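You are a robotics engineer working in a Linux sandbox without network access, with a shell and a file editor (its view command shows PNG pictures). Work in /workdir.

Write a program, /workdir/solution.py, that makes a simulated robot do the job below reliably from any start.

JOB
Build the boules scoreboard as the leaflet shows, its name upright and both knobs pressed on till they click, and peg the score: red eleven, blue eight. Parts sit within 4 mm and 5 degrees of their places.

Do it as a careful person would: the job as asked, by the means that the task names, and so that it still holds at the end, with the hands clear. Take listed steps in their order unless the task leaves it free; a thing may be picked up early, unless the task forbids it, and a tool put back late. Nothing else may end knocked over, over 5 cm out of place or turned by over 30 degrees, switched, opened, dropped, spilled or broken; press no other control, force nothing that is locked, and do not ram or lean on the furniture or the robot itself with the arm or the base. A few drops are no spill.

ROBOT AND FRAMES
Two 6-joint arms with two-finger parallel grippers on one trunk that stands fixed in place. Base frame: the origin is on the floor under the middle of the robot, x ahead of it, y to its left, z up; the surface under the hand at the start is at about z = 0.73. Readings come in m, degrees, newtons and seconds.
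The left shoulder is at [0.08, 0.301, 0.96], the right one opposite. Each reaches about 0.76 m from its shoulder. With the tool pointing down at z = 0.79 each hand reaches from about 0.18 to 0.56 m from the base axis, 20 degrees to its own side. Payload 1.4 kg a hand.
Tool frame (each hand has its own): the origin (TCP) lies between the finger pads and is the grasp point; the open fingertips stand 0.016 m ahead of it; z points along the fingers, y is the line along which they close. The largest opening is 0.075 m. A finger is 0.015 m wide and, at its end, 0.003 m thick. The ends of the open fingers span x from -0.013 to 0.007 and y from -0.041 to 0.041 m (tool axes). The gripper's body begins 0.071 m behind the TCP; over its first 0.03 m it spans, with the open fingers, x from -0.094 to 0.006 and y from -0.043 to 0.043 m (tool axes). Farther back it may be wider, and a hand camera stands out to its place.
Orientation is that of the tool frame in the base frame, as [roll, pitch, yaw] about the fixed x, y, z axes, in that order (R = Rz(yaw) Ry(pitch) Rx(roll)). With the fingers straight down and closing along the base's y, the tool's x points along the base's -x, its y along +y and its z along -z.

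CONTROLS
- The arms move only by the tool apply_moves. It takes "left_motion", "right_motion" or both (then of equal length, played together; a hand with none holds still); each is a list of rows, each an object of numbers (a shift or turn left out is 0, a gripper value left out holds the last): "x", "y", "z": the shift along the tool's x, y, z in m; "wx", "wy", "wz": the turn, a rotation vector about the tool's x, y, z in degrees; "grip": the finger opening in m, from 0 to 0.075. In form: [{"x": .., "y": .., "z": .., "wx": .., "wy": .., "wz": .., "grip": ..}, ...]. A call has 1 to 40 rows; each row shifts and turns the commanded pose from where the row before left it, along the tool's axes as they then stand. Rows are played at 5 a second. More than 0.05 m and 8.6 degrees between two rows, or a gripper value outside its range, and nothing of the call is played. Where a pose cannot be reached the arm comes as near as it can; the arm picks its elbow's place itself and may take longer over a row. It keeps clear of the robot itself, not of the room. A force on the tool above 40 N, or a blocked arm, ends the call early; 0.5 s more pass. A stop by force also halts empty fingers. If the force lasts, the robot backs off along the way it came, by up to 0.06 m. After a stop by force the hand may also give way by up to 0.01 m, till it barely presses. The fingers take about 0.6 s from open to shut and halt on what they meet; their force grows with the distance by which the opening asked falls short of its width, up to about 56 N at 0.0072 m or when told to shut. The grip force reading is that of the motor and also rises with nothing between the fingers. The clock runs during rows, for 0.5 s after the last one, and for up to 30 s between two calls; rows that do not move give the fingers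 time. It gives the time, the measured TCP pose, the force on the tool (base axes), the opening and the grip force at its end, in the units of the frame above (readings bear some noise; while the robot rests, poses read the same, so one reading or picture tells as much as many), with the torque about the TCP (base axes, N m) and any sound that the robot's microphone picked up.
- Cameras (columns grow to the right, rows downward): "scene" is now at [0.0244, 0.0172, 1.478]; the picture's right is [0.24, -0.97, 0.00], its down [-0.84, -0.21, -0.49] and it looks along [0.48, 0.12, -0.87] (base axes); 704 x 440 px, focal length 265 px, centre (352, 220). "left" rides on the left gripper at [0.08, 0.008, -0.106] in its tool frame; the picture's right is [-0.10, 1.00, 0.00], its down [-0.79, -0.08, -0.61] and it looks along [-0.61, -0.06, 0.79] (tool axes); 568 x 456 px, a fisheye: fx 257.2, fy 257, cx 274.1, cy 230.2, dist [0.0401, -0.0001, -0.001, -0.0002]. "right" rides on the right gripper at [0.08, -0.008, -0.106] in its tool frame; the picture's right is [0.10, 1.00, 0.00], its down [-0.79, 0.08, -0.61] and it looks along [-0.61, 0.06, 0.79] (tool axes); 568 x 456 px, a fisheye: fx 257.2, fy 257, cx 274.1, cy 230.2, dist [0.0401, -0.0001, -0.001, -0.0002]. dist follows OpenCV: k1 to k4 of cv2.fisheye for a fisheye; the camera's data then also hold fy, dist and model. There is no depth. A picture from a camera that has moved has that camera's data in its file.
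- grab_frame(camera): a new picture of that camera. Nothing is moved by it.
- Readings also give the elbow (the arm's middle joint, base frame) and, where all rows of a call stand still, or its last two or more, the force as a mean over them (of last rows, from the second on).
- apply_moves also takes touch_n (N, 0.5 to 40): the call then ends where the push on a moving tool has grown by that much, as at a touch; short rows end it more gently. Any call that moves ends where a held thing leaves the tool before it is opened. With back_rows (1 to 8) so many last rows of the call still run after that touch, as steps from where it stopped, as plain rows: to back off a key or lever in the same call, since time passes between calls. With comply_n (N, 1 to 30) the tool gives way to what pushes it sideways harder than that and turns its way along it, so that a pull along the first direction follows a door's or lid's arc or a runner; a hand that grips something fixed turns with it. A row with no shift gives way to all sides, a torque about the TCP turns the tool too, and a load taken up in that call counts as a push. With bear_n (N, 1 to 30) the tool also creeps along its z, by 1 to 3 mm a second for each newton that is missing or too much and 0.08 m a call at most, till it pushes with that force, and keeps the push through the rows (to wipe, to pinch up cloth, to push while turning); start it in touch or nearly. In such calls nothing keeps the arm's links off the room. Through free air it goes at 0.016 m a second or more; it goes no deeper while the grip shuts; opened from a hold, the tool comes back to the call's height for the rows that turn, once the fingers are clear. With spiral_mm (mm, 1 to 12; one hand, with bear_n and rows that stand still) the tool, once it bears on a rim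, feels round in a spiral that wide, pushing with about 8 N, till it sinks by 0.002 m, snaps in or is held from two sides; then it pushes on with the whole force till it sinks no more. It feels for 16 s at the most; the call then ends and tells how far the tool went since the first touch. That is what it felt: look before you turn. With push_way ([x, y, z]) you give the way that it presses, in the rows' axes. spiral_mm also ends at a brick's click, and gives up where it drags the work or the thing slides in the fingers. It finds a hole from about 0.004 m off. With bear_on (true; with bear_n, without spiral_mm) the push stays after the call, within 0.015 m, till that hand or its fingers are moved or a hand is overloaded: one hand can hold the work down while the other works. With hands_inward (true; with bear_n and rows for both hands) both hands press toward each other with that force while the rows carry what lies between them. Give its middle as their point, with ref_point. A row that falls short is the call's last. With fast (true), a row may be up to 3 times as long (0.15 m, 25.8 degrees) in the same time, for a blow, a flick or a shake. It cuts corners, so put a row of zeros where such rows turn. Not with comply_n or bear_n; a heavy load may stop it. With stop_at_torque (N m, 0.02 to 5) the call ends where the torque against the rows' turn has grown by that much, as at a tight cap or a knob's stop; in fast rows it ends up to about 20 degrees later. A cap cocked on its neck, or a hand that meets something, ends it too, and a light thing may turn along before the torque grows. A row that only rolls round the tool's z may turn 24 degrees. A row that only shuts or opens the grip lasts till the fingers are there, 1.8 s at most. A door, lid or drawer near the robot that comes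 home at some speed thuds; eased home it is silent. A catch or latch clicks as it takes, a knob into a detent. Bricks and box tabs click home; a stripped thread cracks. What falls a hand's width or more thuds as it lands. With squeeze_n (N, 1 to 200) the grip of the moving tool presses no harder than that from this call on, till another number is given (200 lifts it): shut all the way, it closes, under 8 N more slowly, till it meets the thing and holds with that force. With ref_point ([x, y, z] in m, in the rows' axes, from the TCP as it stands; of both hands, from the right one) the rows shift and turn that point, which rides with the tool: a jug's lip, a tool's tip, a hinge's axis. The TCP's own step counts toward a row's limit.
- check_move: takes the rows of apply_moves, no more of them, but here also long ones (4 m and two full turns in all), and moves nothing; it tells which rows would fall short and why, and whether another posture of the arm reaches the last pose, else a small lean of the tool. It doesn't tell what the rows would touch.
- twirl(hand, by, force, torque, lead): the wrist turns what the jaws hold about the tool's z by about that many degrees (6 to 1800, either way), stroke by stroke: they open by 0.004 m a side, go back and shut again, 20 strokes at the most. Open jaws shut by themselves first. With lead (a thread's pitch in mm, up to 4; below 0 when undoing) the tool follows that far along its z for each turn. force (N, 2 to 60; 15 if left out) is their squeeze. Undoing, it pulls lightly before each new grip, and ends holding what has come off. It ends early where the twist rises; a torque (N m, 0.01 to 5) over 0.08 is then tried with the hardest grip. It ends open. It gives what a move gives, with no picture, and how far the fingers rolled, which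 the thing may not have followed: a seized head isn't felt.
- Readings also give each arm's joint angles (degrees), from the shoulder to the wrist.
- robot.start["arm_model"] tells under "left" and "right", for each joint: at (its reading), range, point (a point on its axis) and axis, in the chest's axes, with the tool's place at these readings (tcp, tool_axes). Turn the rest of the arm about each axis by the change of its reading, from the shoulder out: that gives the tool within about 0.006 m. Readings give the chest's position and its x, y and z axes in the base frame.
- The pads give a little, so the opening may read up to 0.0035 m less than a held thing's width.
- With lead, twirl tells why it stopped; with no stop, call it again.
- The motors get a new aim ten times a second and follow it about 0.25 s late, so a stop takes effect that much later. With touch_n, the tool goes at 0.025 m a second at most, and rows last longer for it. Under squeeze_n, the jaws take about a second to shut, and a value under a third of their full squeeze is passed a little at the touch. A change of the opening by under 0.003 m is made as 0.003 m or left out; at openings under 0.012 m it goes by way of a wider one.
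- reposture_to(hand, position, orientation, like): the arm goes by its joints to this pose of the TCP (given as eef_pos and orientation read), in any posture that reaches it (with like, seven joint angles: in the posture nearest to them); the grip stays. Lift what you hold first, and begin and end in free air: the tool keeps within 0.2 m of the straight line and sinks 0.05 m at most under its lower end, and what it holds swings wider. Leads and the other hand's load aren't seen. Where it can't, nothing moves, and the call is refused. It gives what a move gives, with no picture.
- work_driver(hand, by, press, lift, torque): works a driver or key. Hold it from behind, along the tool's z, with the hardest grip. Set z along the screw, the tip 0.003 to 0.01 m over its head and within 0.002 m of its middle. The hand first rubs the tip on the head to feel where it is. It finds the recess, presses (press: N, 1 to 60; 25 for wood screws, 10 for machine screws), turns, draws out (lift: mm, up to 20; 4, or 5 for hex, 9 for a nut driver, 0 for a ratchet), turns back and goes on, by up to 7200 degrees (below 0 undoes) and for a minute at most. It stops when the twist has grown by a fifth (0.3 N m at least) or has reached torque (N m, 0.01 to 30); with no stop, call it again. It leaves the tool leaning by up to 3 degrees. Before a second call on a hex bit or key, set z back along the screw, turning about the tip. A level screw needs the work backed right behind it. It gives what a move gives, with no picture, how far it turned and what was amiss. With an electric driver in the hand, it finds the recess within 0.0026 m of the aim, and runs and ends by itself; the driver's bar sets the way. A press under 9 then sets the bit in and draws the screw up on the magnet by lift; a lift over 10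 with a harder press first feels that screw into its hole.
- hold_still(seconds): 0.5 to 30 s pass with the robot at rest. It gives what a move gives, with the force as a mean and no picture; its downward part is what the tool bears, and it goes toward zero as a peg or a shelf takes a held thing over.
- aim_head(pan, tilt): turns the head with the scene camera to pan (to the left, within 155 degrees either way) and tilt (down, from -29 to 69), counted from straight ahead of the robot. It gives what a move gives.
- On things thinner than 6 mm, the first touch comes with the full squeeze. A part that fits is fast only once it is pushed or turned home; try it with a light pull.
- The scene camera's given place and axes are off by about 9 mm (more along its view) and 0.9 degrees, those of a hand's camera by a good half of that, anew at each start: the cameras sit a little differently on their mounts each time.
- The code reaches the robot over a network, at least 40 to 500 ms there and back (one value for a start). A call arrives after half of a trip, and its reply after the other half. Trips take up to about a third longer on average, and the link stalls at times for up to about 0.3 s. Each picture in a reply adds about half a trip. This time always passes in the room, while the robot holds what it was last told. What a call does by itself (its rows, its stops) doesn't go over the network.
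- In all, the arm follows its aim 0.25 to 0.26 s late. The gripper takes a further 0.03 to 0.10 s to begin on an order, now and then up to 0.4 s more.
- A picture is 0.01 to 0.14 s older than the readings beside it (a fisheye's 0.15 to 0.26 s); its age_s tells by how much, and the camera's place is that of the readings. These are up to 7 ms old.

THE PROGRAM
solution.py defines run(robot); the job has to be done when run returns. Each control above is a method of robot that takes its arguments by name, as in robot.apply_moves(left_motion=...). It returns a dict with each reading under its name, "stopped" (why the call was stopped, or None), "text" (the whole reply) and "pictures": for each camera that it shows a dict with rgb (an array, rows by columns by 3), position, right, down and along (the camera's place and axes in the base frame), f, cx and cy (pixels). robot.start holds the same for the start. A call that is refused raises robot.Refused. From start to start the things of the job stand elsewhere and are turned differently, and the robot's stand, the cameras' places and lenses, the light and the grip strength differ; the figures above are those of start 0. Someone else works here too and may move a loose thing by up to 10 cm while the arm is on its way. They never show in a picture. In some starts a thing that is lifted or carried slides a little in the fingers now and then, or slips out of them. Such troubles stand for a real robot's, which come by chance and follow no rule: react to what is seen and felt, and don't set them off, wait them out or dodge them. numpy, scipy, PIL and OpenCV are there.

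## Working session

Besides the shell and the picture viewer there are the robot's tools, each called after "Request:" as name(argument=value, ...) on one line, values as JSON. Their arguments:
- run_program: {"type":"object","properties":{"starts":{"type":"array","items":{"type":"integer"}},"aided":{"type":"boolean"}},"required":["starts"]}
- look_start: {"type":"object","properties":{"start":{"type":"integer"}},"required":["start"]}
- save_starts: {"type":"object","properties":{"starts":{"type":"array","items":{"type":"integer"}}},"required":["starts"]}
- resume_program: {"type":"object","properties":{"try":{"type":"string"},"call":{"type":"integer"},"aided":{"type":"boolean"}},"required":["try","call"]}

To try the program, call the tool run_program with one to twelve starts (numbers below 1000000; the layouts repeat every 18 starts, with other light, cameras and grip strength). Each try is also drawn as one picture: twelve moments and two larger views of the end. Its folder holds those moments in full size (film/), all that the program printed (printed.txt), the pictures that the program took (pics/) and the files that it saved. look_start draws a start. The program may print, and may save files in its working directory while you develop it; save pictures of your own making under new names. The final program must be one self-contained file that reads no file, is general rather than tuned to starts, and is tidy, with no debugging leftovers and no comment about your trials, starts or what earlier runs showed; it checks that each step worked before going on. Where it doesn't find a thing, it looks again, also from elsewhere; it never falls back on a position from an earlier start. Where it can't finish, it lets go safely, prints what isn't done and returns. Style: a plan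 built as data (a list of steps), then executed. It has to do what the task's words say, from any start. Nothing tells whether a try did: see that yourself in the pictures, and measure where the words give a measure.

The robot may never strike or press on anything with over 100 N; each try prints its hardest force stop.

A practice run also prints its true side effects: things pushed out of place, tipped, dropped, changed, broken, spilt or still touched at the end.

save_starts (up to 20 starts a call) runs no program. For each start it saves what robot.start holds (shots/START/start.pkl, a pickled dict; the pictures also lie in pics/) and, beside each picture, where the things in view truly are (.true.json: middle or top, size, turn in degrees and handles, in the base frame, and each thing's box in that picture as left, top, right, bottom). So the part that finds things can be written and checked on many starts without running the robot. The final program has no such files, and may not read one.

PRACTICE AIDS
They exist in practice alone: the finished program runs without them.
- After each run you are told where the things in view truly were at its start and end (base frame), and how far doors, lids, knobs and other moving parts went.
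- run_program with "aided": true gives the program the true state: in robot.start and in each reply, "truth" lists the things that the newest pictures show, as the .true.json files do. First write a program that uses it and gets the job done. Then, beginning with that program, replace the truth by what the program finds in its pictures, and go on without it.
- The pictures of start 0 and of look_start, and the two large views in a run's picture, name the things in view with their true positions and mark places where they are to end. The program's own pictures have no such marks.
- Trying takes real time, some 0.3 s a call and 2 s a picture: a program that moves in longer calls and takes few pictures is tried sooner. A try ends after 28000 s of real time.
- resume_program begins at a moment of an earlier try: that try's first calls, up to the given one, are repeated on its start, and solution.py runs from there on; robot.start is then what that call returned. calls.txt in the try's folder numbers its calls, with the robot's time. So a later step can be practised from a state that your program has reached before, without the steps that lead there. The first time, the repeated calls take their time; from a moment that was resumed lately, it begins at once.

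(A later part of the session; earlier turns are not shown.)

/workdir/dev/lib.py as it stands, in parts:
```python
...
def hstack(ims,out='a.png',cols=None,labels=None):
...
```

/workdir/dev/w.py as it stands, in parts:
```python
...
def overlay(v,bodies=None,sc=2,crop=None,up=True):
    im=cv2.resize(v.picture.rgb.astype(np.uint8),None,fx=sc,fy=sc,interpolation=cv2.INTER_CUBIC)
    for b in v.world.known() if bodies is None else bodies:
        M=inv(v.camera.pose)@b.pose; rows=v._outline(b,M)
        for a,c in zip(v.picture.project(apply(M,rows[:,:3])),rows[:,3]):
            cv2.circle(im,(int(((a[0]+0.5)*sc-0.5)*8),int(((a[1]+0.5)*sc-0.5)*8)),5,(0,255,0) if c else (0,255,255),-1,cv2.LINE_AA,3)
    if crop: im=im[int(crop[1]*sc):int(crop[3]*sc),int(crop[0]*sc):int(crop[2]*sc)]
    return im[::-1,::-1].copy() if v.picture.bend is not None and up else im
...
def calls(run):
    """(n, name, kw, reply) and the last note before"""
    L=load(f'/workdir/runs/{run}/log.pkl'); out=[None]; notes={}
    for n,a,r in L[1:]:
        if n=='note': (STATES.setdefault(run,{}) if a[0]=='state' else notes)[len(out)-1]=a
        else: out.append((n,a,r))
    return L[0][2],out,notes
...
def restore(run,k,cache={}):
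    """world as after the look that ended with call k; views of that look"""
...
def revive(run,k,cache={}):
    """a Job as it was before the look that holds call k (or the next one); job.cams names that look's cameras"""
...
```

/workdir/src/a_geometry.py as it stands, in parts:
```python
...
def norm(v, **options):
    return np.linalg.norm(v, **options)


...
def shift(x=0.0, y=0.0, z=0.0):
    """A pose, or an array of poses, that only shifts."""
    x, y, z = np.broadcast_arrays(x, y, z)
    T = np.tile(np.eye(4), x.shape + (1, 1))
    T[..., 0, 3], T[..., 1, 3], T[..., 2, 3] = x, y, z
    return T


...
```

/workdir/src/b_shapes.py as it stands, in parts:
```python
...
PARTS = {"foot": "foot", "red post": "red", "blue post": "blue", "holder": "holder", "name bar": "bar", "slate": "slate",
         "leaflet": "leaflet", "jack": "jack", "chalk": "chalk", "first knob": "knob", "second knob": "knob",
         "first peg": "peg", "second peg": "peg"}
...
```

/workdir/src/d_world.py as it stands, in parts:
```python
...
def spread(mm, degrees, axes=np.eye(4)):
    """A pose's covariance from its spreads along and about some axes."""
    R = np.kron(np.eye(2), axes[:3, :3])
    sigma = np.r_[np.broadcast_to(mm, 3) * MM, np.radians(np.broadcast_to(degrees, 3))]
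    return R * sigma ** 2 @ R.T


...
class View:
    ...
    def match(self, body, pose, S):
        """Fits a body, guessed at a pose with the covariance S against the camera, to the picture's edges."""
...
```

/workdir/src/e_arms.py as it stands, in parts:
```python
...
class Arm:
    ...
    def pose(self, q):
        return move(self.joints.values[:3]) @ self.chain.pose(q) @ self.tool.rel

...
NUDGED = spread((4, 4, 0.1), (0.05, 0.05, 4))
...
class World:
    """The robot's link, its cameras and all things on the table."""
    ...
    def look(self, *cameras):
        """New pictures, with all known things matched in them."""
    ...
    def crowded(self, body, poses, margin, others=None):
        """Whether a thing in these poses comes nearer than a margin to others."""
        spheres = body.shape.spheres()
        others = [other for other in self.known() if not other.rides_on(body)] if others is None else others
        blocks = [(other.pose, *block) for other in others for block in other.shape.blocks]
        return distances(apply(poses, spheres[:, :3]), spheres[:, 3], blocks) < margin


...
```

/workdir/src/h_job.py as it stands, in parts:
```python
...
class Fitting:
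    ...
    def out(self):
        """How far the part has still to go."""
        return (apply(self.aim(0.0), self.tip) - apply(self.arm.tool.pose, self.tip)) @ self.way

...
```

```bash
cd /workdir/dev; cat >> w.py <<'E'
def verbose():
    f=World._follow
    def g(s,v,b):
        n=len(b.fits); P=b.pose; c=v.camera.pose; f(s,v,b)
        if len(b.fits)>n:
            t=b.fits[-1]; print('  %-11s q %.2f len %3.0f surprise %4.1f shift'%(b.name,t.quality,t.length,t.surprise),(P[:3,:3]@t.shift[:3]*1e3).round(1),np.degrees(P[:3,:3]@t.shift[3:]).round(1),'cam moved',((v.camera.pose-c)[:3,3]*1e3).round(1))
    World._follow=g
E
cat > t.py <<'E'
from w import *
verbose()
job=revive('012_start14',21); V=job.world.look(*job.cams)
hstack([overlay(V[0],sc=2)])
E
python t.py
```

```text
  blue post   q 0.85 len 515 surprise  4.4 shift [-3.   2.   1.7] [-0.1 -0.1  0.5] cam moved [ 1.7 -2.2 -1.7]
  name bar    q 0.81 len 463 surprise  7.7 shift [0.1 0.2 2.4] [-0.5  0.   0. ] cam moved [-0.3 -1.7 -1.5]
  holder      q 0.77 len 152 surprise  1.1 shift [ 0.3  0.2 -0.1] [-0. -0. -0.] cam moved [ 0.1 -0.1  0.1]
  foot        q 0.57 len 204 surprise  3.4 shift [-0.3  0.1  0.4] [ 0.  -0.1 -0.1] cam moved [0.4 0.  0.1]
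  slate       q 0.88 len  62 surprise  3.0 shift [ 0.4  0.1 -0. ] [ 0.1 -0.1 -0.1] cam moved [-0.2  0.1 -0. ]
  red post    q 0.82 len  61 surprise  1.1 shift [-0.2 -0.1  0.2] [ 0.  -0.1  0. ] cam moved [ 0.1  0.3 -0. ]
  leaflet     q 0.57 len  64 surprise  3.5 shift [-0.7  0.9  0. ] [0.1 0.1 0. ] cam moved [ 0.1 -0.   0. ]
  first knob  q 0.37 len  44 surprise  0.5 shift [-0.1  0.1  0.1] [0.1 0.  0. ] cam moved [-0. -0. -0.]
  second knob q 0.33 len 188 surprise  1.9 shift [-3.4  1.8  0.2] [0.  0.  0.1] cam moved [0. 0. 0.]
```

View /workdir/pics/a.png

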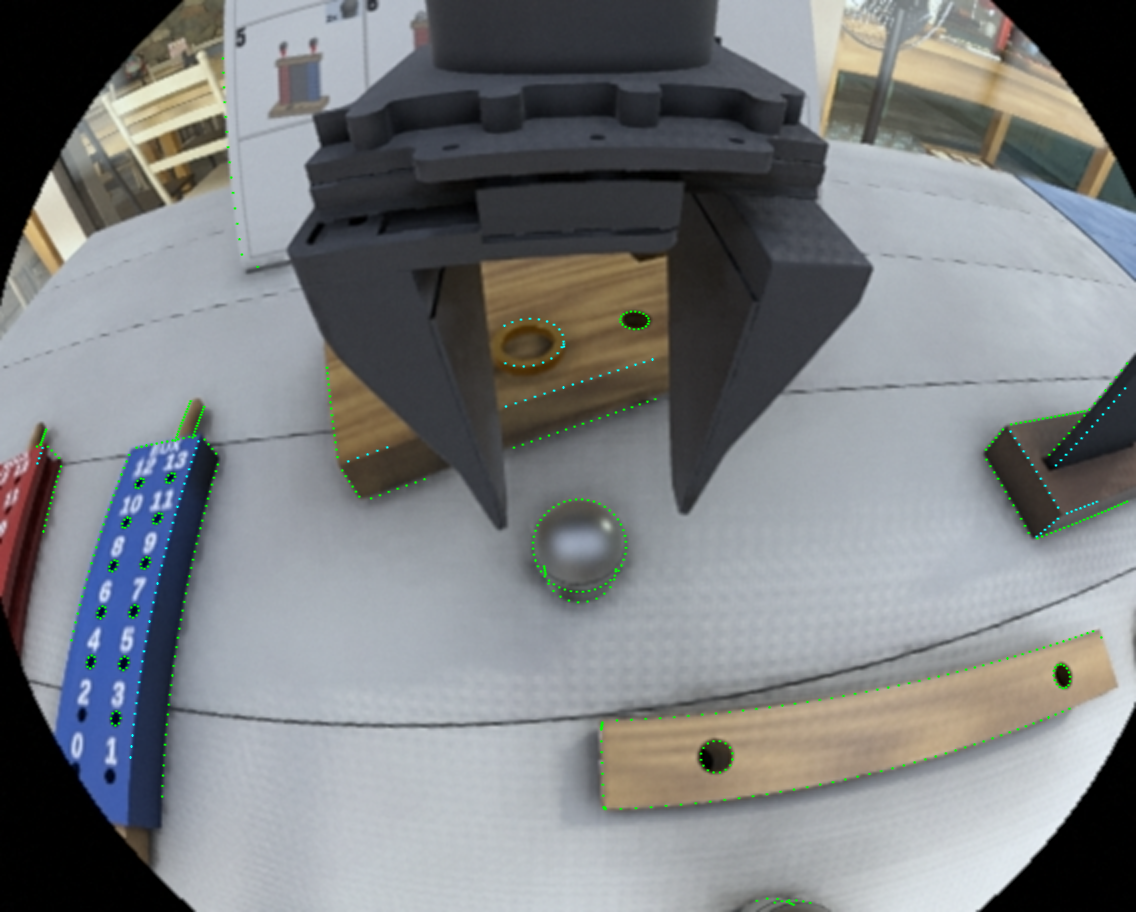

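```bash
cd /workdir/dev; cat > q.py <<'E'
from w import *
rng=np.random.default_rng(0); out={}
for run in sys.argv[1:]:
    st,C,N=calls(run)
    for k in sorted(N)[2::2]:
        w,V=restore(run,k)
        for v in V:
            for n,b in w.things.items():
                if not b.known or N[k][2]['things'][n][2] is not None or PARTS[n] not in ('knob','peg','holder'): continue
                R=np.kron(np.eye(2),b.pose[:3,:3].T); S=R@spread((2,2,.5),(.3,.3,2))@R.T
                f=v.match(b,b.pose,S)
                if f is None or f.length<25: continue
                P=shift(*rng.uniform(-.08,.08,2))@b.pose
                out.setdefault((PARTS[n],f.length>80,'true'),[]).append(f.quality)
                if norm(P[:3,3]-b.pose[:3,3])>.025 and not w.crowded(b,P,0.0):
                    g=v.match(b,P,R@NUDGED@R.T)
                    if g and g.length>25: out.setdefault((PARTS[n],g.length>80,'false'),[]).append(g.quality)
for k in sorted(out): print(k,len(out[k]),np.percentile(out[k],[0,3,10,50,90,97,100]).round(2))
E
python q.py 011_start2 011_start6 011_start9 012_start12 012_start14 012_start1; cat /tmp/fake.txt
```

```text
('holder', False, 'false') 7 [0.04 0.04 0.05 0.22 0.42 0.46 0.48]
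('holder', False, 'true') 10 [0.37 0.37 0.38 0.77 0.87 0.88 0.88]
('holder', True, 'false') 19 [0.01 0.01 0.01 0.08 0.3  0.32 0.34]
('holder', True, 'true') 42 [0.48 0.53 0.63 0.82 0.9  0.91 0.91]
('knob', False, 'false') 23 [0.   0.   0.   0.09 0.25 0.38 0.44]
('knob', False, 'true') 43 [0.22 0.31 0.45 0.68 0.78 0.84 0.86]
('knob', True, 'false') 12 [0.   0.02 0.04 0.11 0.2  0.24 0.26]
('knob', True, 'true') 36 [0.19 0.26 0.38 0.59 0.77 0.81 0.85]
('peg', False, 'false') 28 [0.   0.   0.   0.04 0.2  0.6  0.69]
('peg', False, 'true') 52 [0.44 0.45 0.47 0.62 0.75 0.79 0.79]
('peg', True, 'false') 9 [0.   0.   0.   0.04 0.06 0.08 0.08]
('peg', True, 'true') 13 [0.43 0.44 0.47 0.6  0.63 0.67 0.69]
```

```bash
cd /workdir/dev; L=1 ./tr 012_start6 16 24 | cut -c1-200 | head; L=1 ./tr 011_start2 16 24 | cut -c1-200 | head -12; sleep 500; cat /tmp/fake.txt | cut -c1-250
```

```text
16 search second knob False 
16 search second peg True [248.89 -104.91]
16 look left,right foot 64/65 rpos 63/49 bpos 80/59 hold 65/44 nbar 71/87 slat 51/49 leaf 75/64 jack 41/59 chal 35/79 fkno 63 skno 18/20 speg 47/33
16 site [0.42 0.05] -119.99999999999999
16 clear_site
16 bring foot
16 take foot left grip [-61 40 25] z[0 0 -1]
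18 fingers 30.8 -> 31.0 force 0
21 search foot True [376.4 100.03]
21 search holder False 
16 look left,right foot 74/61 rpos 86/56 bpos 83/63 hold 83/80 nbar 72/82 slat 75/65 leaf 83/46 jack 65/77 chal 36/52 fkno 72/74 skno 66/62 fpeg 52/43 speg 60/55
16 site [0.46 0.2] -150.0
16 clear_site
16 bring foot
16 take foot left grip [-61 -18 27] z[0 0 -1]
18 fingers 74.8 -> 75.1 force 0
21 search foot True [460.83 174.93]
21 look left foot 81 bpos 78 nbar 95 leaf 79
21 ! take Trouble('foot has moved')
21 ! bring Trouble('foot has moved')
21 bring foot
21 take foot left grip [-61 -18 27] z[0 0 -1]
0: (0.44 0.25) -70 47s  n=12 ffo:l rpo:l bpo:l ssl:l nba:l fkn:l skn:l cch:r jja:r fpe:l fpe:l spe:r | robot 779s pics 120 cpu 86s
1: (0.44 0.17) -150 47s  FAIL Trouble('no grip leads there') in ['clear_site', 'bring', 'plan', '_detour']  n=1 nba:l | robot 42s pics 3 cpu 48s
2: (0.48 0.20) -130 56s  n=13 ffo:l rpo:l rpo:l bpo:l ssl:r nba:l fkn:l skn:l cch:l jja:l fpe:l fpe:l spe:l | robot 831s pics 125 cpu 89s
3: (0.52 0.10) -70 30s  FAIL Trouble('no grip leads there') in ['clear_site', 'bring', 'plan', '_detour']  n=1 nba:l | robot 44s pics 3 cpu 31s
4: (0.44 0.12) -80 41s  FAIL Trouble('no grip leads there') in ['bring', 'plan', '_detour']  n=3 ffo:l rpo:l bpo:l | robot 170s pics 27 cpu 47s
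5: (0.38 0.42) 0 40s  FAIL Trouble('no grip leads there') in ['clear_site', 'bring', 'plan', '_detour']  n=0  | robot 21s pics 0 cpu 40s
6: (0.42 0.05) -130 47s  n=13 ffo:l rpo:l bpo:l ssl:r nba:r fkn:r skn:l cch:l jja:r fpe:l fpe:l spe:r spe:l | robot 844s pics 125 cpu 84s
7: (0.50 -0.00) -100 31s  n=13 fpe:l spe:r ffo:l rpo:l bpo:l ssl:r nba:r fkn:r skn:r cch:r jja:r fpe:l spe:r | robot 814s pics 125 cpu 57s
8: (0.40 -0.00) -120 42s  FAIL Trouble('no grip leads there') in ['bring', 'plan', '_detour']  n=12 fpe:l ffo:l rpo:l bpo:l ssl:r nba:r fkn:r skn:r cch:r jja:r fpe:l fpe:l | robot 765s pics 114 cpu 72s
9: (0.42 -0.05) -140 51s  n=13 ffo:r rpo:l bpo:l ssl:r nba:r fkn:r skn:r cch:r jja:r fpe:l fpe:l spe:l spe:l | robot 841s pics 125 cpu 87s
10: (0.50 0.15) -70 34s  n=13 ffo:l rpo:l bpo:l ssl:l nba:l fkn:l skn:l cch:r jja:r fpe:r fpe:r spe:r spe:r | robot 765s pics 125 cpu 64s
11: (0.52 0.12) -140 33s  FAIL Trouble('no grip leads there') in ['clear_site', 'bring', 'plan', '_detour']  n=0  | robot 21s pics 0 cpu 34s
12: (0.48 0.20) -60 43s  n=13 ffo:l rpo:l bpo:l ssl:l nba:l fkn:l skn:l cch:r jja:r fpe:r fpe:l spe:r spe:r | robot 751s pics 125 cpu 71s
13: (0.52 0.12) -70 36s  FAIL Trouble('no grip leads there') in ['bring', 'plan', '_detour']  n=4 nba:l ffo:l rpo:l bpo:l | robot 170s pics 24 cpu 41s
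14: (0.52 0.22) -60 36s  FAIL Trouble('no grip leads there') in ['clear_site', 'bring', 'plan', '_detour']  n=0  | robot 22s pics 0 cpu 37s
15: (0.52 0.10) -70 45s  n=13 fkn:r ffo:l rpo:l bpo:l ssl:l nba:l fkn:l skn:l cch:r jja:r fpe:l spe:l spe:r | robot 838s pics 125 cpu 79s
16: (0.48 0.02) -130 46s  n=13 ffo:l rpo:l bpo:l bpo:l ssl:r nba:r fkn:l skn:r cch:r jja:r fpe:l spe:r spe:l | robot 798s pics 125 cpu 78s
17: (0.44 -0.00) -130 50s  n=13 nba:r ffo:l rpo:l bpo:l ssl:r nba:r fkn:r skn:r cch:l jja:r fpe:r spe:r spe:l | robot 817s pics 125 cpu 81s
```

```bash
cd /workdir; wc -l src/* dev/*; cat src/a_geometry.py src/b_shapes.py
```

```text
     211 src/a_geometry.py
     288 src/b_shapes.py
     100 src/c_picture.py
     247 src/d_world.py
     314 src/e_arms.py
     213 src/f_paths.py
     234 src/g_grips.py
     226 src/h_job.py
      16 dev/C004.pkl
      21 dev/an2.py
      60 dev/ba.py
      21 dev/ba004.pkl
       4 dev/build.sh
      36 dev/cam.py
      11 dev/dv.py
      28 dev/dv2.py
      52 dev/ex1.py
      35 dev/ex2.py
      45 dev/exlib.py
      59 dev/fake.py
      13 dev/fing.pkl
      75 dev/fing.py
      27 dev/fr.py
      19 dev/k.py
      99 dev/kin.py
      29 dev/lib.py
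      25 dev/logwrap.py
      20 dev/mont.py
      93 dev/off.py
      18 dev/q.py
      22 dev/selfmap.py
     128 dev/shape.py
      12 dev/site_t.py
      24 dev/sm.py
      19 dev/sm2.py
      17 dev/src_t.py
   26915 dev/stat.pkl
      68 dev/survey.py
       4 dev/t.py
      16 dev/t1.py
      17 dev/t10.py
      16 dev/t11.py
      26 dev/t12.py
      10 dev/t13.py
       9 dev/t2.py
      15 dev/t3.py
      14 dev/t4.py
      12 dev/t5.py
      17 dev/t6.py
      13 dev/t7.py
      30 dev/t8.py
      23 dev/t9.py
       3 dev/tr
     146 dev/trace.py
     138 dev/w.py
      60 dev/w0.py
      11 dev/x1.py
      21 dev/x2.py
   30445 total
"""Builds the boules scoreboard from its leaflet and pegs the score.

Every part has a small model. One filter fits the models' edges to the pictures of all three
cameras, and so learns where the parts are and how far the arms are from their readings. Grips and
paths are searched for in that picture of the table. The job is a list of steps; each is looked at
after it was done, and is done again where it didn't work.
"""
import itertools
import math
from dataclasses import dataclass

import cv2
import numpy as np
from scipy.spatial import ConvexHull
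from scipy.spatial.transform import Rotation

SCORE = {"red": 11, "blue": 8}
TABLE = 0.73
HANDS = ("left", "right")
X, Y, Z = np.eye(3)


class Trouble(Exception):
    """A step didn't work this time."""


class NoWay(Trouble):
    """No clear way was found, and nothing has moved."""


# ---------------------------------------------------------------- geometry (metres and degrees)

def norm(v, **options):
    return np.linalg.norm(v, **options)


def unit(v):
    v = np.asarray(v, float)
    return v / np.maximum(norm(v, axis=-1, keepdims=True), 1e-12)


def shift(x=0.0, y=0.0, z=0.0):
    """A pose, or an array of poses, that only shifts."""
    x, y, z = np.broadcast_arrays(x, y, z)
    T = np.tile(np.eye(4), x.shape + (1, 1))
    T[..., 0, 3], T[..., 1, 3], T[..., 2, 3] = x, y, z
    return T


def move(v):
    return shift(*np.moveaxis(np.asarray(v, float), -1, 0))


def turn(axis, degrees):
    """A pose, or an array of poses, that only turns about a unit axis."""
    a = np.radians(degrees)[..., None, None]
    K = np.zeros((4, 4))
    K[:3, :3] = np.cross(np.eye(3), axis)
    return np.eye(4) + np.sin(a) * K + (1 - np.cos(a)) * (K @ K)


def twist(v):
    """The pose of a shift and a rotation vector in radians."""
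    T = move(v[:3])
    T[:3, :3] = cv2.Rodrigues(np.array(v[3:], float))[0]
    return T


def untwist(T):
    return np.r_[T[:3, 3], Rotation.from_matrix(T[:3, :3]).as_rotvec()]


def frame(axes, origin=(0, 0, 0)):
    T = move(origin)
    T[:3, :3] = Rotation.from_matrix(np.array(axes, float).T).as_matrix()
    return T


def inv(T):
    out = np.array(T)
    out[..., :3, :3] = np.swapaxes(T[..., :3, :3], -1, -2)
    out[..., :3, 3] = -(out[..., :3, :3] @ T[..., :3, 3:])[..., 0]
    return out


def apply(T, points):
    """Points moved by a pose; an array of poses gives an array of results."""
    points = np.asarray(points, float)
    origin = T[..., :3, 3] if points.ndim == 1 else T[..., None, :3, 3]
    return points @ np.swapaxes(T[..., :3, :3], -1, -2) + origin


def between(A, B, shares):
    """Poses on the straight way from one to another."""
    step = untwist(inv(A) @ B)
    return np.array([A @ twist(step * share) for share in shares])


def apart(A, B):
    """The distance and the angle between poses."""
    trace = (A[..., :3, :3] * B[..., :3, :3]).sum((-1, -2))
    return norm(A[..., :3, 3] - B[..., :3, 3], axis=-1), np.degrees(np.arccos(np.clip((trace - 1) / 2, -1, 1)))


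def angle(u, v):
    return np.degrees(np.arccos(np.clip((unit(u) * unit(v)).sum(-1), -1, 1)))


def heading(v):
    return np.degrees(np.arctan2(v[..., 1], v[..., 0]))


def wrap(degrees):
    return (degrees + 180) % 360 - 180


def grid(*values):
    """All combinations of the values, as one array for each."""
    return [g.ravel() for g in np.meshgrid(*[np.asarray(v, float) for v in values], indexing="ij")]


def span(reach, step):
    n = int(reach / step + 0.5)
    return np.arange(-n, n + 1) * step


def circle(axis, count):
    u = unit(np.cross(axis, X if abs(axis[0]) < 0.8 else Y))
    a = np.arange(count)[:, None] * (2 * np.pi / count) + 0.1
    return np.cos(a) * u + np.sin(a) * np.cross(axis, u)


def corners(low, high):
    return np.array(list(itertools.product(*zip(low, high))), float)


DOWN = np.diag([-1.0, 1.0, -1.0, 1.0])


def hand_axes(yaw=0.0, lean=0.0, roll=0.0):
    """Fingers down, then leant forward, headed along yaw and rolled about themselves."""
    return turn(Z, yaw) @ turn(Y, -np.asarray(lean)) @ DOWN @ turn(Z, roll)


class Chain:
    """An arm's joints in closed form: a yaw, three pitches, a side bend and a roll."""
    JOINTS = [0, 1, 3, 4, 5, 6]
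    LEVEL = np.array([0.0, 0.0, 90.0, 0.0, 90.0, 0.0])
    AHEAD = frame([-Z, Y, X])

    def __init__(self, start, hand):
        model = start["arm_model"][hand]
        self.low, self.high = np.array(model["range"])[self.JOINTS].T
        chest = frame(start["chest axes"], start["chest position"])
        T, points = chest, []
        for joint, level in zip(self.JOINTS, self.LEVEL):
            point = np.array(model["point"][joint])
            points.append(apply(T, point))
            T = T @ move(point) @ turn(unit(model["axis"][joint]), level - model["at"][joint]) @ move(-point)
        wrist = np.array([points[4][0], points[0][1], points[5][2]])
        self.side = math.copysign(1, model["axis"][0][2])
        self.base = np.array([points[0][0], points[0][1], points[1][2]])
        self.stub = points[1][0] - points[0][0]
        self.upper = points[2][2] - points[1][2]
        self.fore = norm(points[3] - points[2])
        self.crook = math.degrees(math.asin((points[3][2] - points[2][2]) / self.fore))
        self.neck = wrist[0] - points[3][0]
        self.tool = self.AHEAD[:3, :3].T @ (apply(T, model["tcp"]) - wrist)

    def links(self, q):
        """Frames at the shoulder, elbow, forearm's end and wrist, and the tool's pose."""
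        q = np.moveaxis(np.asarray(q, float) - self.LEVEL, -1, 0)
        shoulder = move(self.base) @ turn(Z, self.side * q[0]) @ shift(self.stub) @ turn(Y, q[1])
        elbow = shoulder @ shift(z=self.upper) @ turn(Y, q[2] - self.crook)
        end = elbow @ shift(self.fore) @ turn(Y, q[3] + self.crook)
        wrist = end @ shift(self.neck) @ turn(Z, -self.side * q[4])
        return shoulder, elbow, end, wrist, wrist @ turn(X, self.side * q[5]) @ self.AHEAD @ move(self.tool)

    def pose(self, q):
        return self.links(q)[-1]

    def jacobian(self, q):
        """The tool's shift and turn (radians) for one degree at each joint."""
        shoulder, elbow, end, wrist, tool = self.links(q)
        axes = np.array([self.side * Z, shoulder[:3, 1], elbow[:3, 1], end[:3, 1],
                         -self.side * wrist[:3, 2], self.side * wrist[:3, 0]])
        points = np.array([self.base] + [T[:3, 3] for T in (shoulder, elbow, end, wrist, wrist)])
        return np.radians(np.vstack([np.cross(axes, tool[:3, 3] - points).T, axes.T]))

    def angles(self, T):
        """Joint angles for poses of the tool; the elbow is far out of its range where the arm is too short."""
        wrist = apply(T, -self.tool) - self.base
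        yaw = heading(wrist)
        M = turn(Z, -yaw) @ T @ inv(self.AHEAD)
        pitch = np.arctan2(-M[..., 2, 0], M[..., 0, 0])
        bend = np.degrees(np.arcsin(np.clip(M[..., 1, 0], -1, 1)))
        roll = np.degrees(np.arctan2(-M[..., 1, 2], M[..., 1, 1]))
        out = np.hypot(wrist[..., 0], wrist[..., 1]) - self.stub - self.neck * np.cos(pitch)
        up = wrist[..., 2] + self.neck * np.sin(pitch)
        c = (out ** 2 + up ** 2 - self.upper ** 2 - self.fore ** 2) / (2 * self.upper * self.fore)
        fold = np.arccos(np.clip(c, -1, 1))
        shoulder = np.degrees(np.arctan2(out, up) - np.arctan2(self.fore * np.sin(fold), self.upper + self.fore * np.cos(fold)))
        elbow = np.degrees(fold) + self.crook
        return np.stack([self.side * yaw, shoulder, np.where(c < 1, elbow, -300 * c),
                         wrap(np.degrees(pitch) - shoulder - elbow + 90), 90 - self.side * bend, self.side * roll], -1)

    def slack(self, q):
        """Degrees to the nearest joint limit; a stretched elbow and a hard side bend count as limits."""
        low = np.maximum(self.low, [-110, -60, self.crook + 12, -90, 12, -180])
        high = np.minimum(self.high, [110, 110, 180, 90, 168, 180])
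        return np.minimum(q - low, high - q).min(-1)


# ---------------------------------------------------------------- the parts' models (millimetres)

MM = 0.001
CUES = ("crease", "hole", "dark", "steel", "white", "wood", "red", "blue", "yellow", "orange", "brown")


class Shape:
    """A thing's looks and bulk: edges to find in pictures, and convex solids. Built in millimetres."""

    def __init__(self):
        self.solids, self.blocks, self.rods, self.balls = [], [], [], []
        self.edges = np.zeros((0, 17))

    def solid(self, vertices):
        vertices = np.asarray(vertices, float) * MM
        planes = ConvexHull(vertices).equations
        self.solids.append(planes[np.unique(planes.round(5), axis=0, return_index=True)[1]])
        self.blocks.append((vertices.min(0), vertices.max(0)))
        return self

    @property
    def middle(self):
        return np.mean(self.blocks[0], axis=0)

    def spheres(self):
        """Centres and radii of spheres that fill the blocks."""
        rows = []
        for low, high in self.blocks:
            radius = (high - low).min() / 2
            counts = np.ceil((high - low - 2 * radius) / max(1.6 * radius, 0.012) - 1e-6).astype(int) + 1
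            centres = grid(*[np.linspace(a + radius, b - radius, n) for a, b, n in zip(low, high, counts)])
            rows.append(np.column_stack(centres + [np.full(counts.prod(), radius)]))
        return np.vstack(rows)

    def _edge(self, points, along, out, face, other, cue):
        columns = [np.broadcast_to(np.asarray(v, float), points.shape) for v in (along, out, face, other)]
        labels = np.tile([CUES.index(cue), norm(points[1] - points[0]) * MM], (len(points), 1))
        self.edges = np.vstack([self.edges, np.hstack([points * MM, labels] + columns)])

    def line(self, a, b, out, face, other, cue, gap=4):
        """A straight edge between two faces; out points away from the stuff that cue names."""
        a, b = np.asarray(a, float), np.asarray(b, float)
        points = np.linspace(a, b, max(3, round(norm(b - a) / gap)) + 2)[1:-1]
        self._edge(points, unit(b - a), out, face, other, cue)
        return self

    def box(self, low, high, cue=None, skip=()):
        """skip names the faces, like "-z", whose edges don't show."""
        ends = np.array([low, high], float)
        for u, i, j in itertools.product(range(3), (0, 1), (0, 1)):
            v = (u + 1) % 3
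            if cue and "-+"[i] + "xyz"[u] not in skip and "-+"[j] + "xyz"[v] not in skip:
                a, b = ends.copy()
                a[u] = b[u] = ends[i, u]
                a[v] = b[v] = ends[j, v]
                one, two = np.eye(3)[u] * (2 * i - 1), np.eye(3)[v] * (2 * j - 1)
                self.line(a, b, one + two, one, two, cue)
        return self.solid(corners(low, high))

    def patch(self, centre, u, v, cue, gap=2):
        """A rectangle with the half sides u and v, in the face that looks along u x v."""
        face = unit(np.cross(u, v))
        for out, along in ((u, v), (-u, v), (v, u), (-v, u)):
            self.line(centre + out - along, centre + out + along, out, face, face, cue, gap)
        return self

    def hole(self, centre, face, radius, count):
        rim = circle(face, count)
        self._edge(centre + radius * rim, np.cross(face, rim), rim, face, face, "hole")
        return self

    def rod(self, x, y, low, high, radius, cue, rims=()):
        """An upright cylinder; rims lists the ends (-1, 1) that show."""
        self.rods.append((np.array([x, y, low]) * MM, np.array([x, y, high]) * MM, radius * MM, CUES.index(cue)))
        ring = circle(Z, 24)
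        for end in rims:
            centre = np.array([x, y, high if end > 0 else low])
            self._edge(centre + radius * ring, np.cross(Z, ring), ring + end * Z, end * Z, ring, cue)
        return self.solid(np.vstack([radius * circle(Z, 12) + (x, y, z) for z in (low, high)]))

    def ball(self, z, radius, cue):
        self.balls.append((z * MM * Z, radius * MM, CUES.index(cue)))
        return self.solid(np.vstack([radius * (math.cos(a) * circle(Z, 8) + math.sin(a) * Z) + z * Z
                                     for a in (-1.3, -0.65, 0, 0.65, 1.3)]))

    def outline(self, eye):
        """The edge points that face an eye, as rows of place, cue, spacing, direction and outward way."""
        E = self.edges.copy()
        view = unit(eye - E[:, :3])
        facing = np.sort([(view * E[:, 11:14]).sum(1), (view * E[:, 14:17]).sum(1)], axis=0)
        flat = (E[:, 11:14] * E[:, 14:17]).sum(1) > 0.99
        E[(facing[0] > 0) & ~flat, 3] = CUES.index("crease")
        rows = [E[np.where(flat | (facing[0] > 0), facing[0] > 0.15, facing[1] > 0), :11]]
        for a, b, radius, cue in self.rods:
            off = (eye - a) * (1, 1, 0)
            c = min(radius / max(norm(off), 1e-6), 1.0)
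            line = np.linspace(a, b, max(3, round(norm(b - a) / 0.002)) + 2)[1:-1]
            for side in (-1, 1) if c < 0.9 else ():
                out = c * unit(off) + side * math.sqrt(1 - c * c) * np.cross(Z, unit(off))
                rows.append(np.hstack([line + radius * out, np.tile(np.r_[cue, 0.002, Z, out], (len(line), 1))]))
        for centre, radius, cue in self.balls:
            view, c = unit(eye - centre), min(radius / norm(eye - centre), 0.99)
            ring = circle(view, 48)
            out = c * view + math.sqrt(1 - c * c) * ring
            rows.append(np.hstack([centre + radius * out, np.tile([cue, radius / 8], (48, 1)), np.cross(view, ring), out]))
        return np.vstack(rows)

    def hides(self, eye, points, grow):
        """Which points lie in or behind the solids, grown by so much, as seen from the eye."""
        hidden = np.zeros(len(points), bool)
        for planes in self.solids:
            start = planes[:, :3] @ eye + planes[:, 3] - grow
            if start.max() > 0:
                slope = (points - eye) @ planes[:, :3].T + 1e-12
                t = -start / slope
                hidden |= np.where(slope < 0, t, 0).max(1) < np.where(slope >= 0, t, 1).min(1).clip(0, 1)
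        return hidden


FOOT_TOP, POST_HEIGHT, BAR_HEIGHT, TENON = 25.6, 165.0, 24.0, 18.0
SIDE = {"red": -1, "blue": 1}
CHALK_HOLE, RING = (25.0, -26.0), (-25.0, -26.0)


def mortise(colour):
    return np.array([65.0 * SIDE[colour], 22.0, FOOT_TOP])


def score_hole(points):
    """Even scores run up a post's left side and odd ones up its right."""
    return np.array([10.0 if points % 2 else -10.0, -9.0, 16.0 + 21.0 * (points // 2)])


def foot_shape():
    """It stands on z = 0 with its front to -y; so do the other parts."""
    shape = Shape().box((-110, -52, 0), (110, 52, FOOT_TOP), "wood")
    for colour in SIDE:
        shape.patch(mortise(colour), 16.5 * X, 6.3 * Y, "hole")
    return shape.hole(np.r_[CHALK_HOLE, FOOT_TOP], Z, 6.4, 20).rod(*RING, FOOT_TOP, 31, 15, "crease", (1,))


def post_shape(colour):
    left, right = sorted((20 * SIDE[colour], -26 * SIDE[colour]))
    shape = Shape().box((left, -9, 0), (right, 9, POST_HEIGHT), colour)
    for points in range(14):
        shape.hole(score_hole(points), -Y, 2.7, 8)
    return shape.box((-16, -6, -TENON), (16, 6, 0), "wood", ("+z",)).rod(0, 0, POST_HEIGHT, POST_HEIGHT + 34, 4, "wood")


def bar_shape():
    shape = Shape().box((-95, -12, 0), (95, 12, BAR_HEIGHT), "wood")
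    for x in (-65, 65):
        shape.hole(np.array([x, 0, BAR_HEIGHT]), Z, 4.4, 16).hole(x * X, -Z, 4.4, 16)
    return shape


def leaflet_shape():
    """A panel that leans back from its lower edge; its brown plan view stands out."""
    up = np.array([0, math.sin(math.radians(28)), math.cos(math.radians(28))])
    plan = 101.5 * X + 50 * up
    shape = Shape().patch(153 * up, 210 * X, 149 * up, "white", 12).patch(plan, 72.5 * X, 34 * up, "wood", 4)
    shape.solid([plan + x * X + h * up + y * Y for x in (-72.5, 72.5) for h in (-34, 34) for y in (0, 5)])
    for k in range(8):
        shape.solid([x * X + (37.7 * k + h) * up + y * Y for x in (-210, 210) for h in (0, 37.7) for y in (0, 170 - 22 * k)])
    return shape


@dataclass
class Grip:
    pose: np.ndarray         # the tool's, in the thing's frame
    width: float
    cost: float


def pinches(width, points, closing, ahead, tilts, pads, cost):
    """Grips that close along an axis, tilted about it from ahead, with a point at a place (x, z) on the pads."""
    grips = []
    for point, tilt, (x, z), side in itertools.product(points, tilts, pads, (1, -1)):
        way = turn(closing, tilt)[:3, :3] @ ahead
        pose = frame([np.cross(side * closing, way), side * closing, way], np.array(point) * MM) @ shift(-x * MM, 0, -z * MM)
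        grips.append(Grip(pose, width * MM, cost(point, tilt) + 0.1 * (z - pads[0][1])))
    return grips


def resting(shape, *turns):
    """The shape, turned in these ways, with its middle over the origin and its lowest point on z = 0."""
    poses = []
    for T in turns:
        T = T @ move(-shape.middle)
        lowest = min(apply(T, corners(*block))[:, 2].min() for block in shape.blocks)
        poses.append(shift(z=-lowest) @ T)
    return poses


@dataclass(eq=False)
class Kind:
    """What is known of a kind of thing beforehand."""
    shape: Shape
    cue: str                 # the stuff that it is sought by
    rests: list              # how it can lie on the table, the usual way first
    twins: np.ndarray        # turns that leave it the same
    grips: list = ()
    squeeze: float = 50.0
    weight: float = 0.1
    spare: float = 0.008     # between it and each open finger


SAME, HALVES, ROUND = turn(Z, [0]), turn(Z, [0, 180]), turn(Z, np.arange(0, 360, 15))
UPRIGHT, LYING = np.eye(4), turn(X, -90)


def make_kinds():
    foot, bar, holder = foot_shape(), bar_shape(), Shape().box((-110, -25, 0), (110, 25, 22), "brown")
    slate, leaflet = Shape().box((-43.5, -3, 0), (43.5, 3, 160), "dark"), leaflet_shape()
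    jack, chalk = Shape().ball(0, 15, "orange"), Shape().rod(0, 0, 0, 60, 6, "white", (-1, 1))
    knob = Shape().ball(19, 15, "steel").rod(0, 0, 0, 10, 12.5, "steel", (-1,))
    peg = Shape().rod(0, 0, -17.5, 0, 7.1, "yellow", (-1, 1)).rod(0, 0, 0, 16, 2.5, "wood", (1,))
    walls = [pinches(2 * half, [(x, y, FOOT_TOP) for x in (-65, 65)], Y, -Z, span(30, 5), [(-4, -0.5)], lambda p, t: abs(t) / 12)
             for y, half in ((40.1, 11.9), (-18.1, 33.9))]
    kinds = {
        "foot": Kind(foot, "wood", resting(foot, UPRIGHT), SAME, walls[0] + walls[1], 200, 4.8, 0.0035),
        "bar": Kind(bar, "wood", resting(bar, UPRIGHT, LYING), HALVES,
                    pinches(24, [(x, 0, 12) for x in span(30, 15)], Y, -Z, span(60, 10), [(0, 4), (0, 8)], lambda p, t: abs(p[0]) / 30),
                    200, 0.8),
        "holder": Kind(holder, "brown", resting(holder, UPRIGHT), SAME),
        "leaflet": Kind(leaflet, "wood", resting(leaflet, UPRIGHT), SAME),
        "slate": Kind(slate, "dark", resting(slate, LYING), HALVES,
                      pinches(6, [(x, 0, z) for x in span(24, 12) for z in (146, 153)], Y, -Z, span(80, 5), [(0, 3)],
                              lambda p, t: abs(p[0]) / 30 + (p[2] - 146) / 20), 200, 2.2),
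        "jack": Kind(jack, "orange", resting(jack, UPRIGHT), (ROUND[:, None] @ turn(X, span(60, 15))).reshape(-1, 4, 4),
                     pinches(30, [(0, 0, 0)], X, -Z, [0], [(0, 4), (0, 8)], lambda p, t: 0), 25),
        "chalk": Kind(chalk, "white", resting(chalk, LYING, UPRIGHT), ROUND,
                      pinches(12, [(0, 0, 44), (0, 0, 52)], X, -Z, np.arange(0, 121, 10), [(0, 4), (0, 9)],
                              lambda p, t: (p[2] - 44) / 20), 12),
        "knob": Kind(knob, "steel", resting(knob, UPRIGHT, turn(X, -82)), ROUND,
                     pinches(30, [(0, 0, 19)], X, -Z, np.arange(0, 101, 10), [(-1, 2), (0, 6)], lambda p, t: t / 60), 200, 0.6),
        "peg": Kind(peg, "yellow", resting(peg, LYING), ROUND,
                    pinches(14, [(0, 0, -12), (0, 0, -9)], X, Z, np.arange(40, 131, 5), [(1, 9), (2, 11)], lambda p, t: t / 60)
                    + pinches(33.5, [(0, 0, -0.75)], Z, Y, span(40, 10), [(1, 8)], lambda p, t: 2), 40),
    }
    for colour in SIDE:
        post = post_shape(colour)
        kinds[colour] = Kind(post, colour, resting(post, *(LYING @ turn(Z, [0, 180, 90, -90]))), SAME,
                             pinches(46, [(-3 * SIDE[colour], 0, z) for z in range(30, 141, 15)], X, Y, np.arange(-70, 41, 5),
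                                     [(0, 4), (0, 8)], lambda p, t: abs(p[2] - 70) / 60), 200, 0.95)
    return kinds


KINDS = make_kinds()
PARTS = {"foot": "foot", "red post": "red", "blue post": "blue", "holder": "holder", "name bar": "bar", "slate": "slate",
         "leaflet": "leaflet", "jack": "jack", "chalk": "chalk", "first knob": "knob", "second knob": "knob",
         "first peg": "peg", "second peg": "peg"}
IN_HOLDER = {"slate": (-55, 0, 6), "chalk": (32, 0, 6), "jack": (86, 0, 37)}


# ---------------------------------------------------------------- the robot's model

OPEN = 0.075
CAMERA_MOUNTS = {"left": twist(np.r_[0.0795, 0.0078, -0.1068, np.radians([-28.5, -31.4, 91.7])]),
                 "right": twist(np.r_[0.0795, -0.0076, -0.1059, np.radians([-30.6, -27.75, 81.05])])}
JAW_OUTLINE = [
    [(-42.7, -37.5, -39.1), (-16.3, -37.5, -0.8), (-3.7, -37.5, 13.2), (5.6, -37.5, 13.4)],
    [(7.2, -39.6, 13.5), (8, -44.2, -14.3), (7.9, -61.8, -55.9), (7.2, -62.5, -63.5), (-21.4, -63, -63.3)],
    [(7.2, 37.5, 14.1), (-3.9, 37.5, 13.9), (-16.7, 37.5, 0.6), (-28, 37.5, -17.3)],
    [(-25.3, 59.4, -70.5), (6.2, 61.2, -69.1), (4.7, 62.2, -51.8), (7.2, 59.6, -49.1), (7.4, 44.5, -13.8), (7.3, 39.9, 12.3)],
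    [(7.4, 26.4, -65.2), (8.2, 5, -65.7)],
    [(-41, -30.2, -98.6), (-39.3, -29.1, -89.2)],
    [(-31.7, 27.3, -91.2), (-30.9, 27.7, -99.4)],
]
FINGER_PROFILE = [(12, -6, 4), (5, -13, 5), (-4, -20, 7), (-15, -27, 10), (-29, -37, 16), (-45, -48, 22), (-61, -62, 26)]
PALM = Shape().box((-94, -43, -105), (8, 43, -64)).rod(-44, 0, -215, -105, 31, "dark").box((-14, -22, -135), (101, 22, -110))
FINGERS = {side: Shape().solid([(x, side * y, z) for z, far, thick in FINGER_PROFILE + [(14, -4, 3), (-70, -62, 25)]
                                for x, y in ((far, 0), (8, 0), (8, thick - 1), (0.4 * far, thick - 1))]) for side in (-1, 1)}
TRUNK = Shape().box((-70, -450, 815), (165, 450, 892)).box((-60, -45, 892), (40, 45, 1330))
LIMB, WRIST = Shape().box((-20, -42, -42), (280, 42, 42)), Shape().box((-30, -35, -35), (100, 35, 95))


def jaw_shape(hand):
    """The open jaws' outline as their own camera sees it; the right hand mirrors the left."""
    shape, mirror = Shape(), 1 if hand == "left" else -1
    for line in JAW_OUTLINE:
        line = np.array(line) * (1, mirror, 1)
        for a, b in zip(line, line[1:]):
            view = unit(CAMERA_MOUNTS[hand][:3, 3] / MM - a)
            shape.line(a, b, mirror * np.cross(b - a, view), view, view, "dark", 2.5)
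    return shape
```

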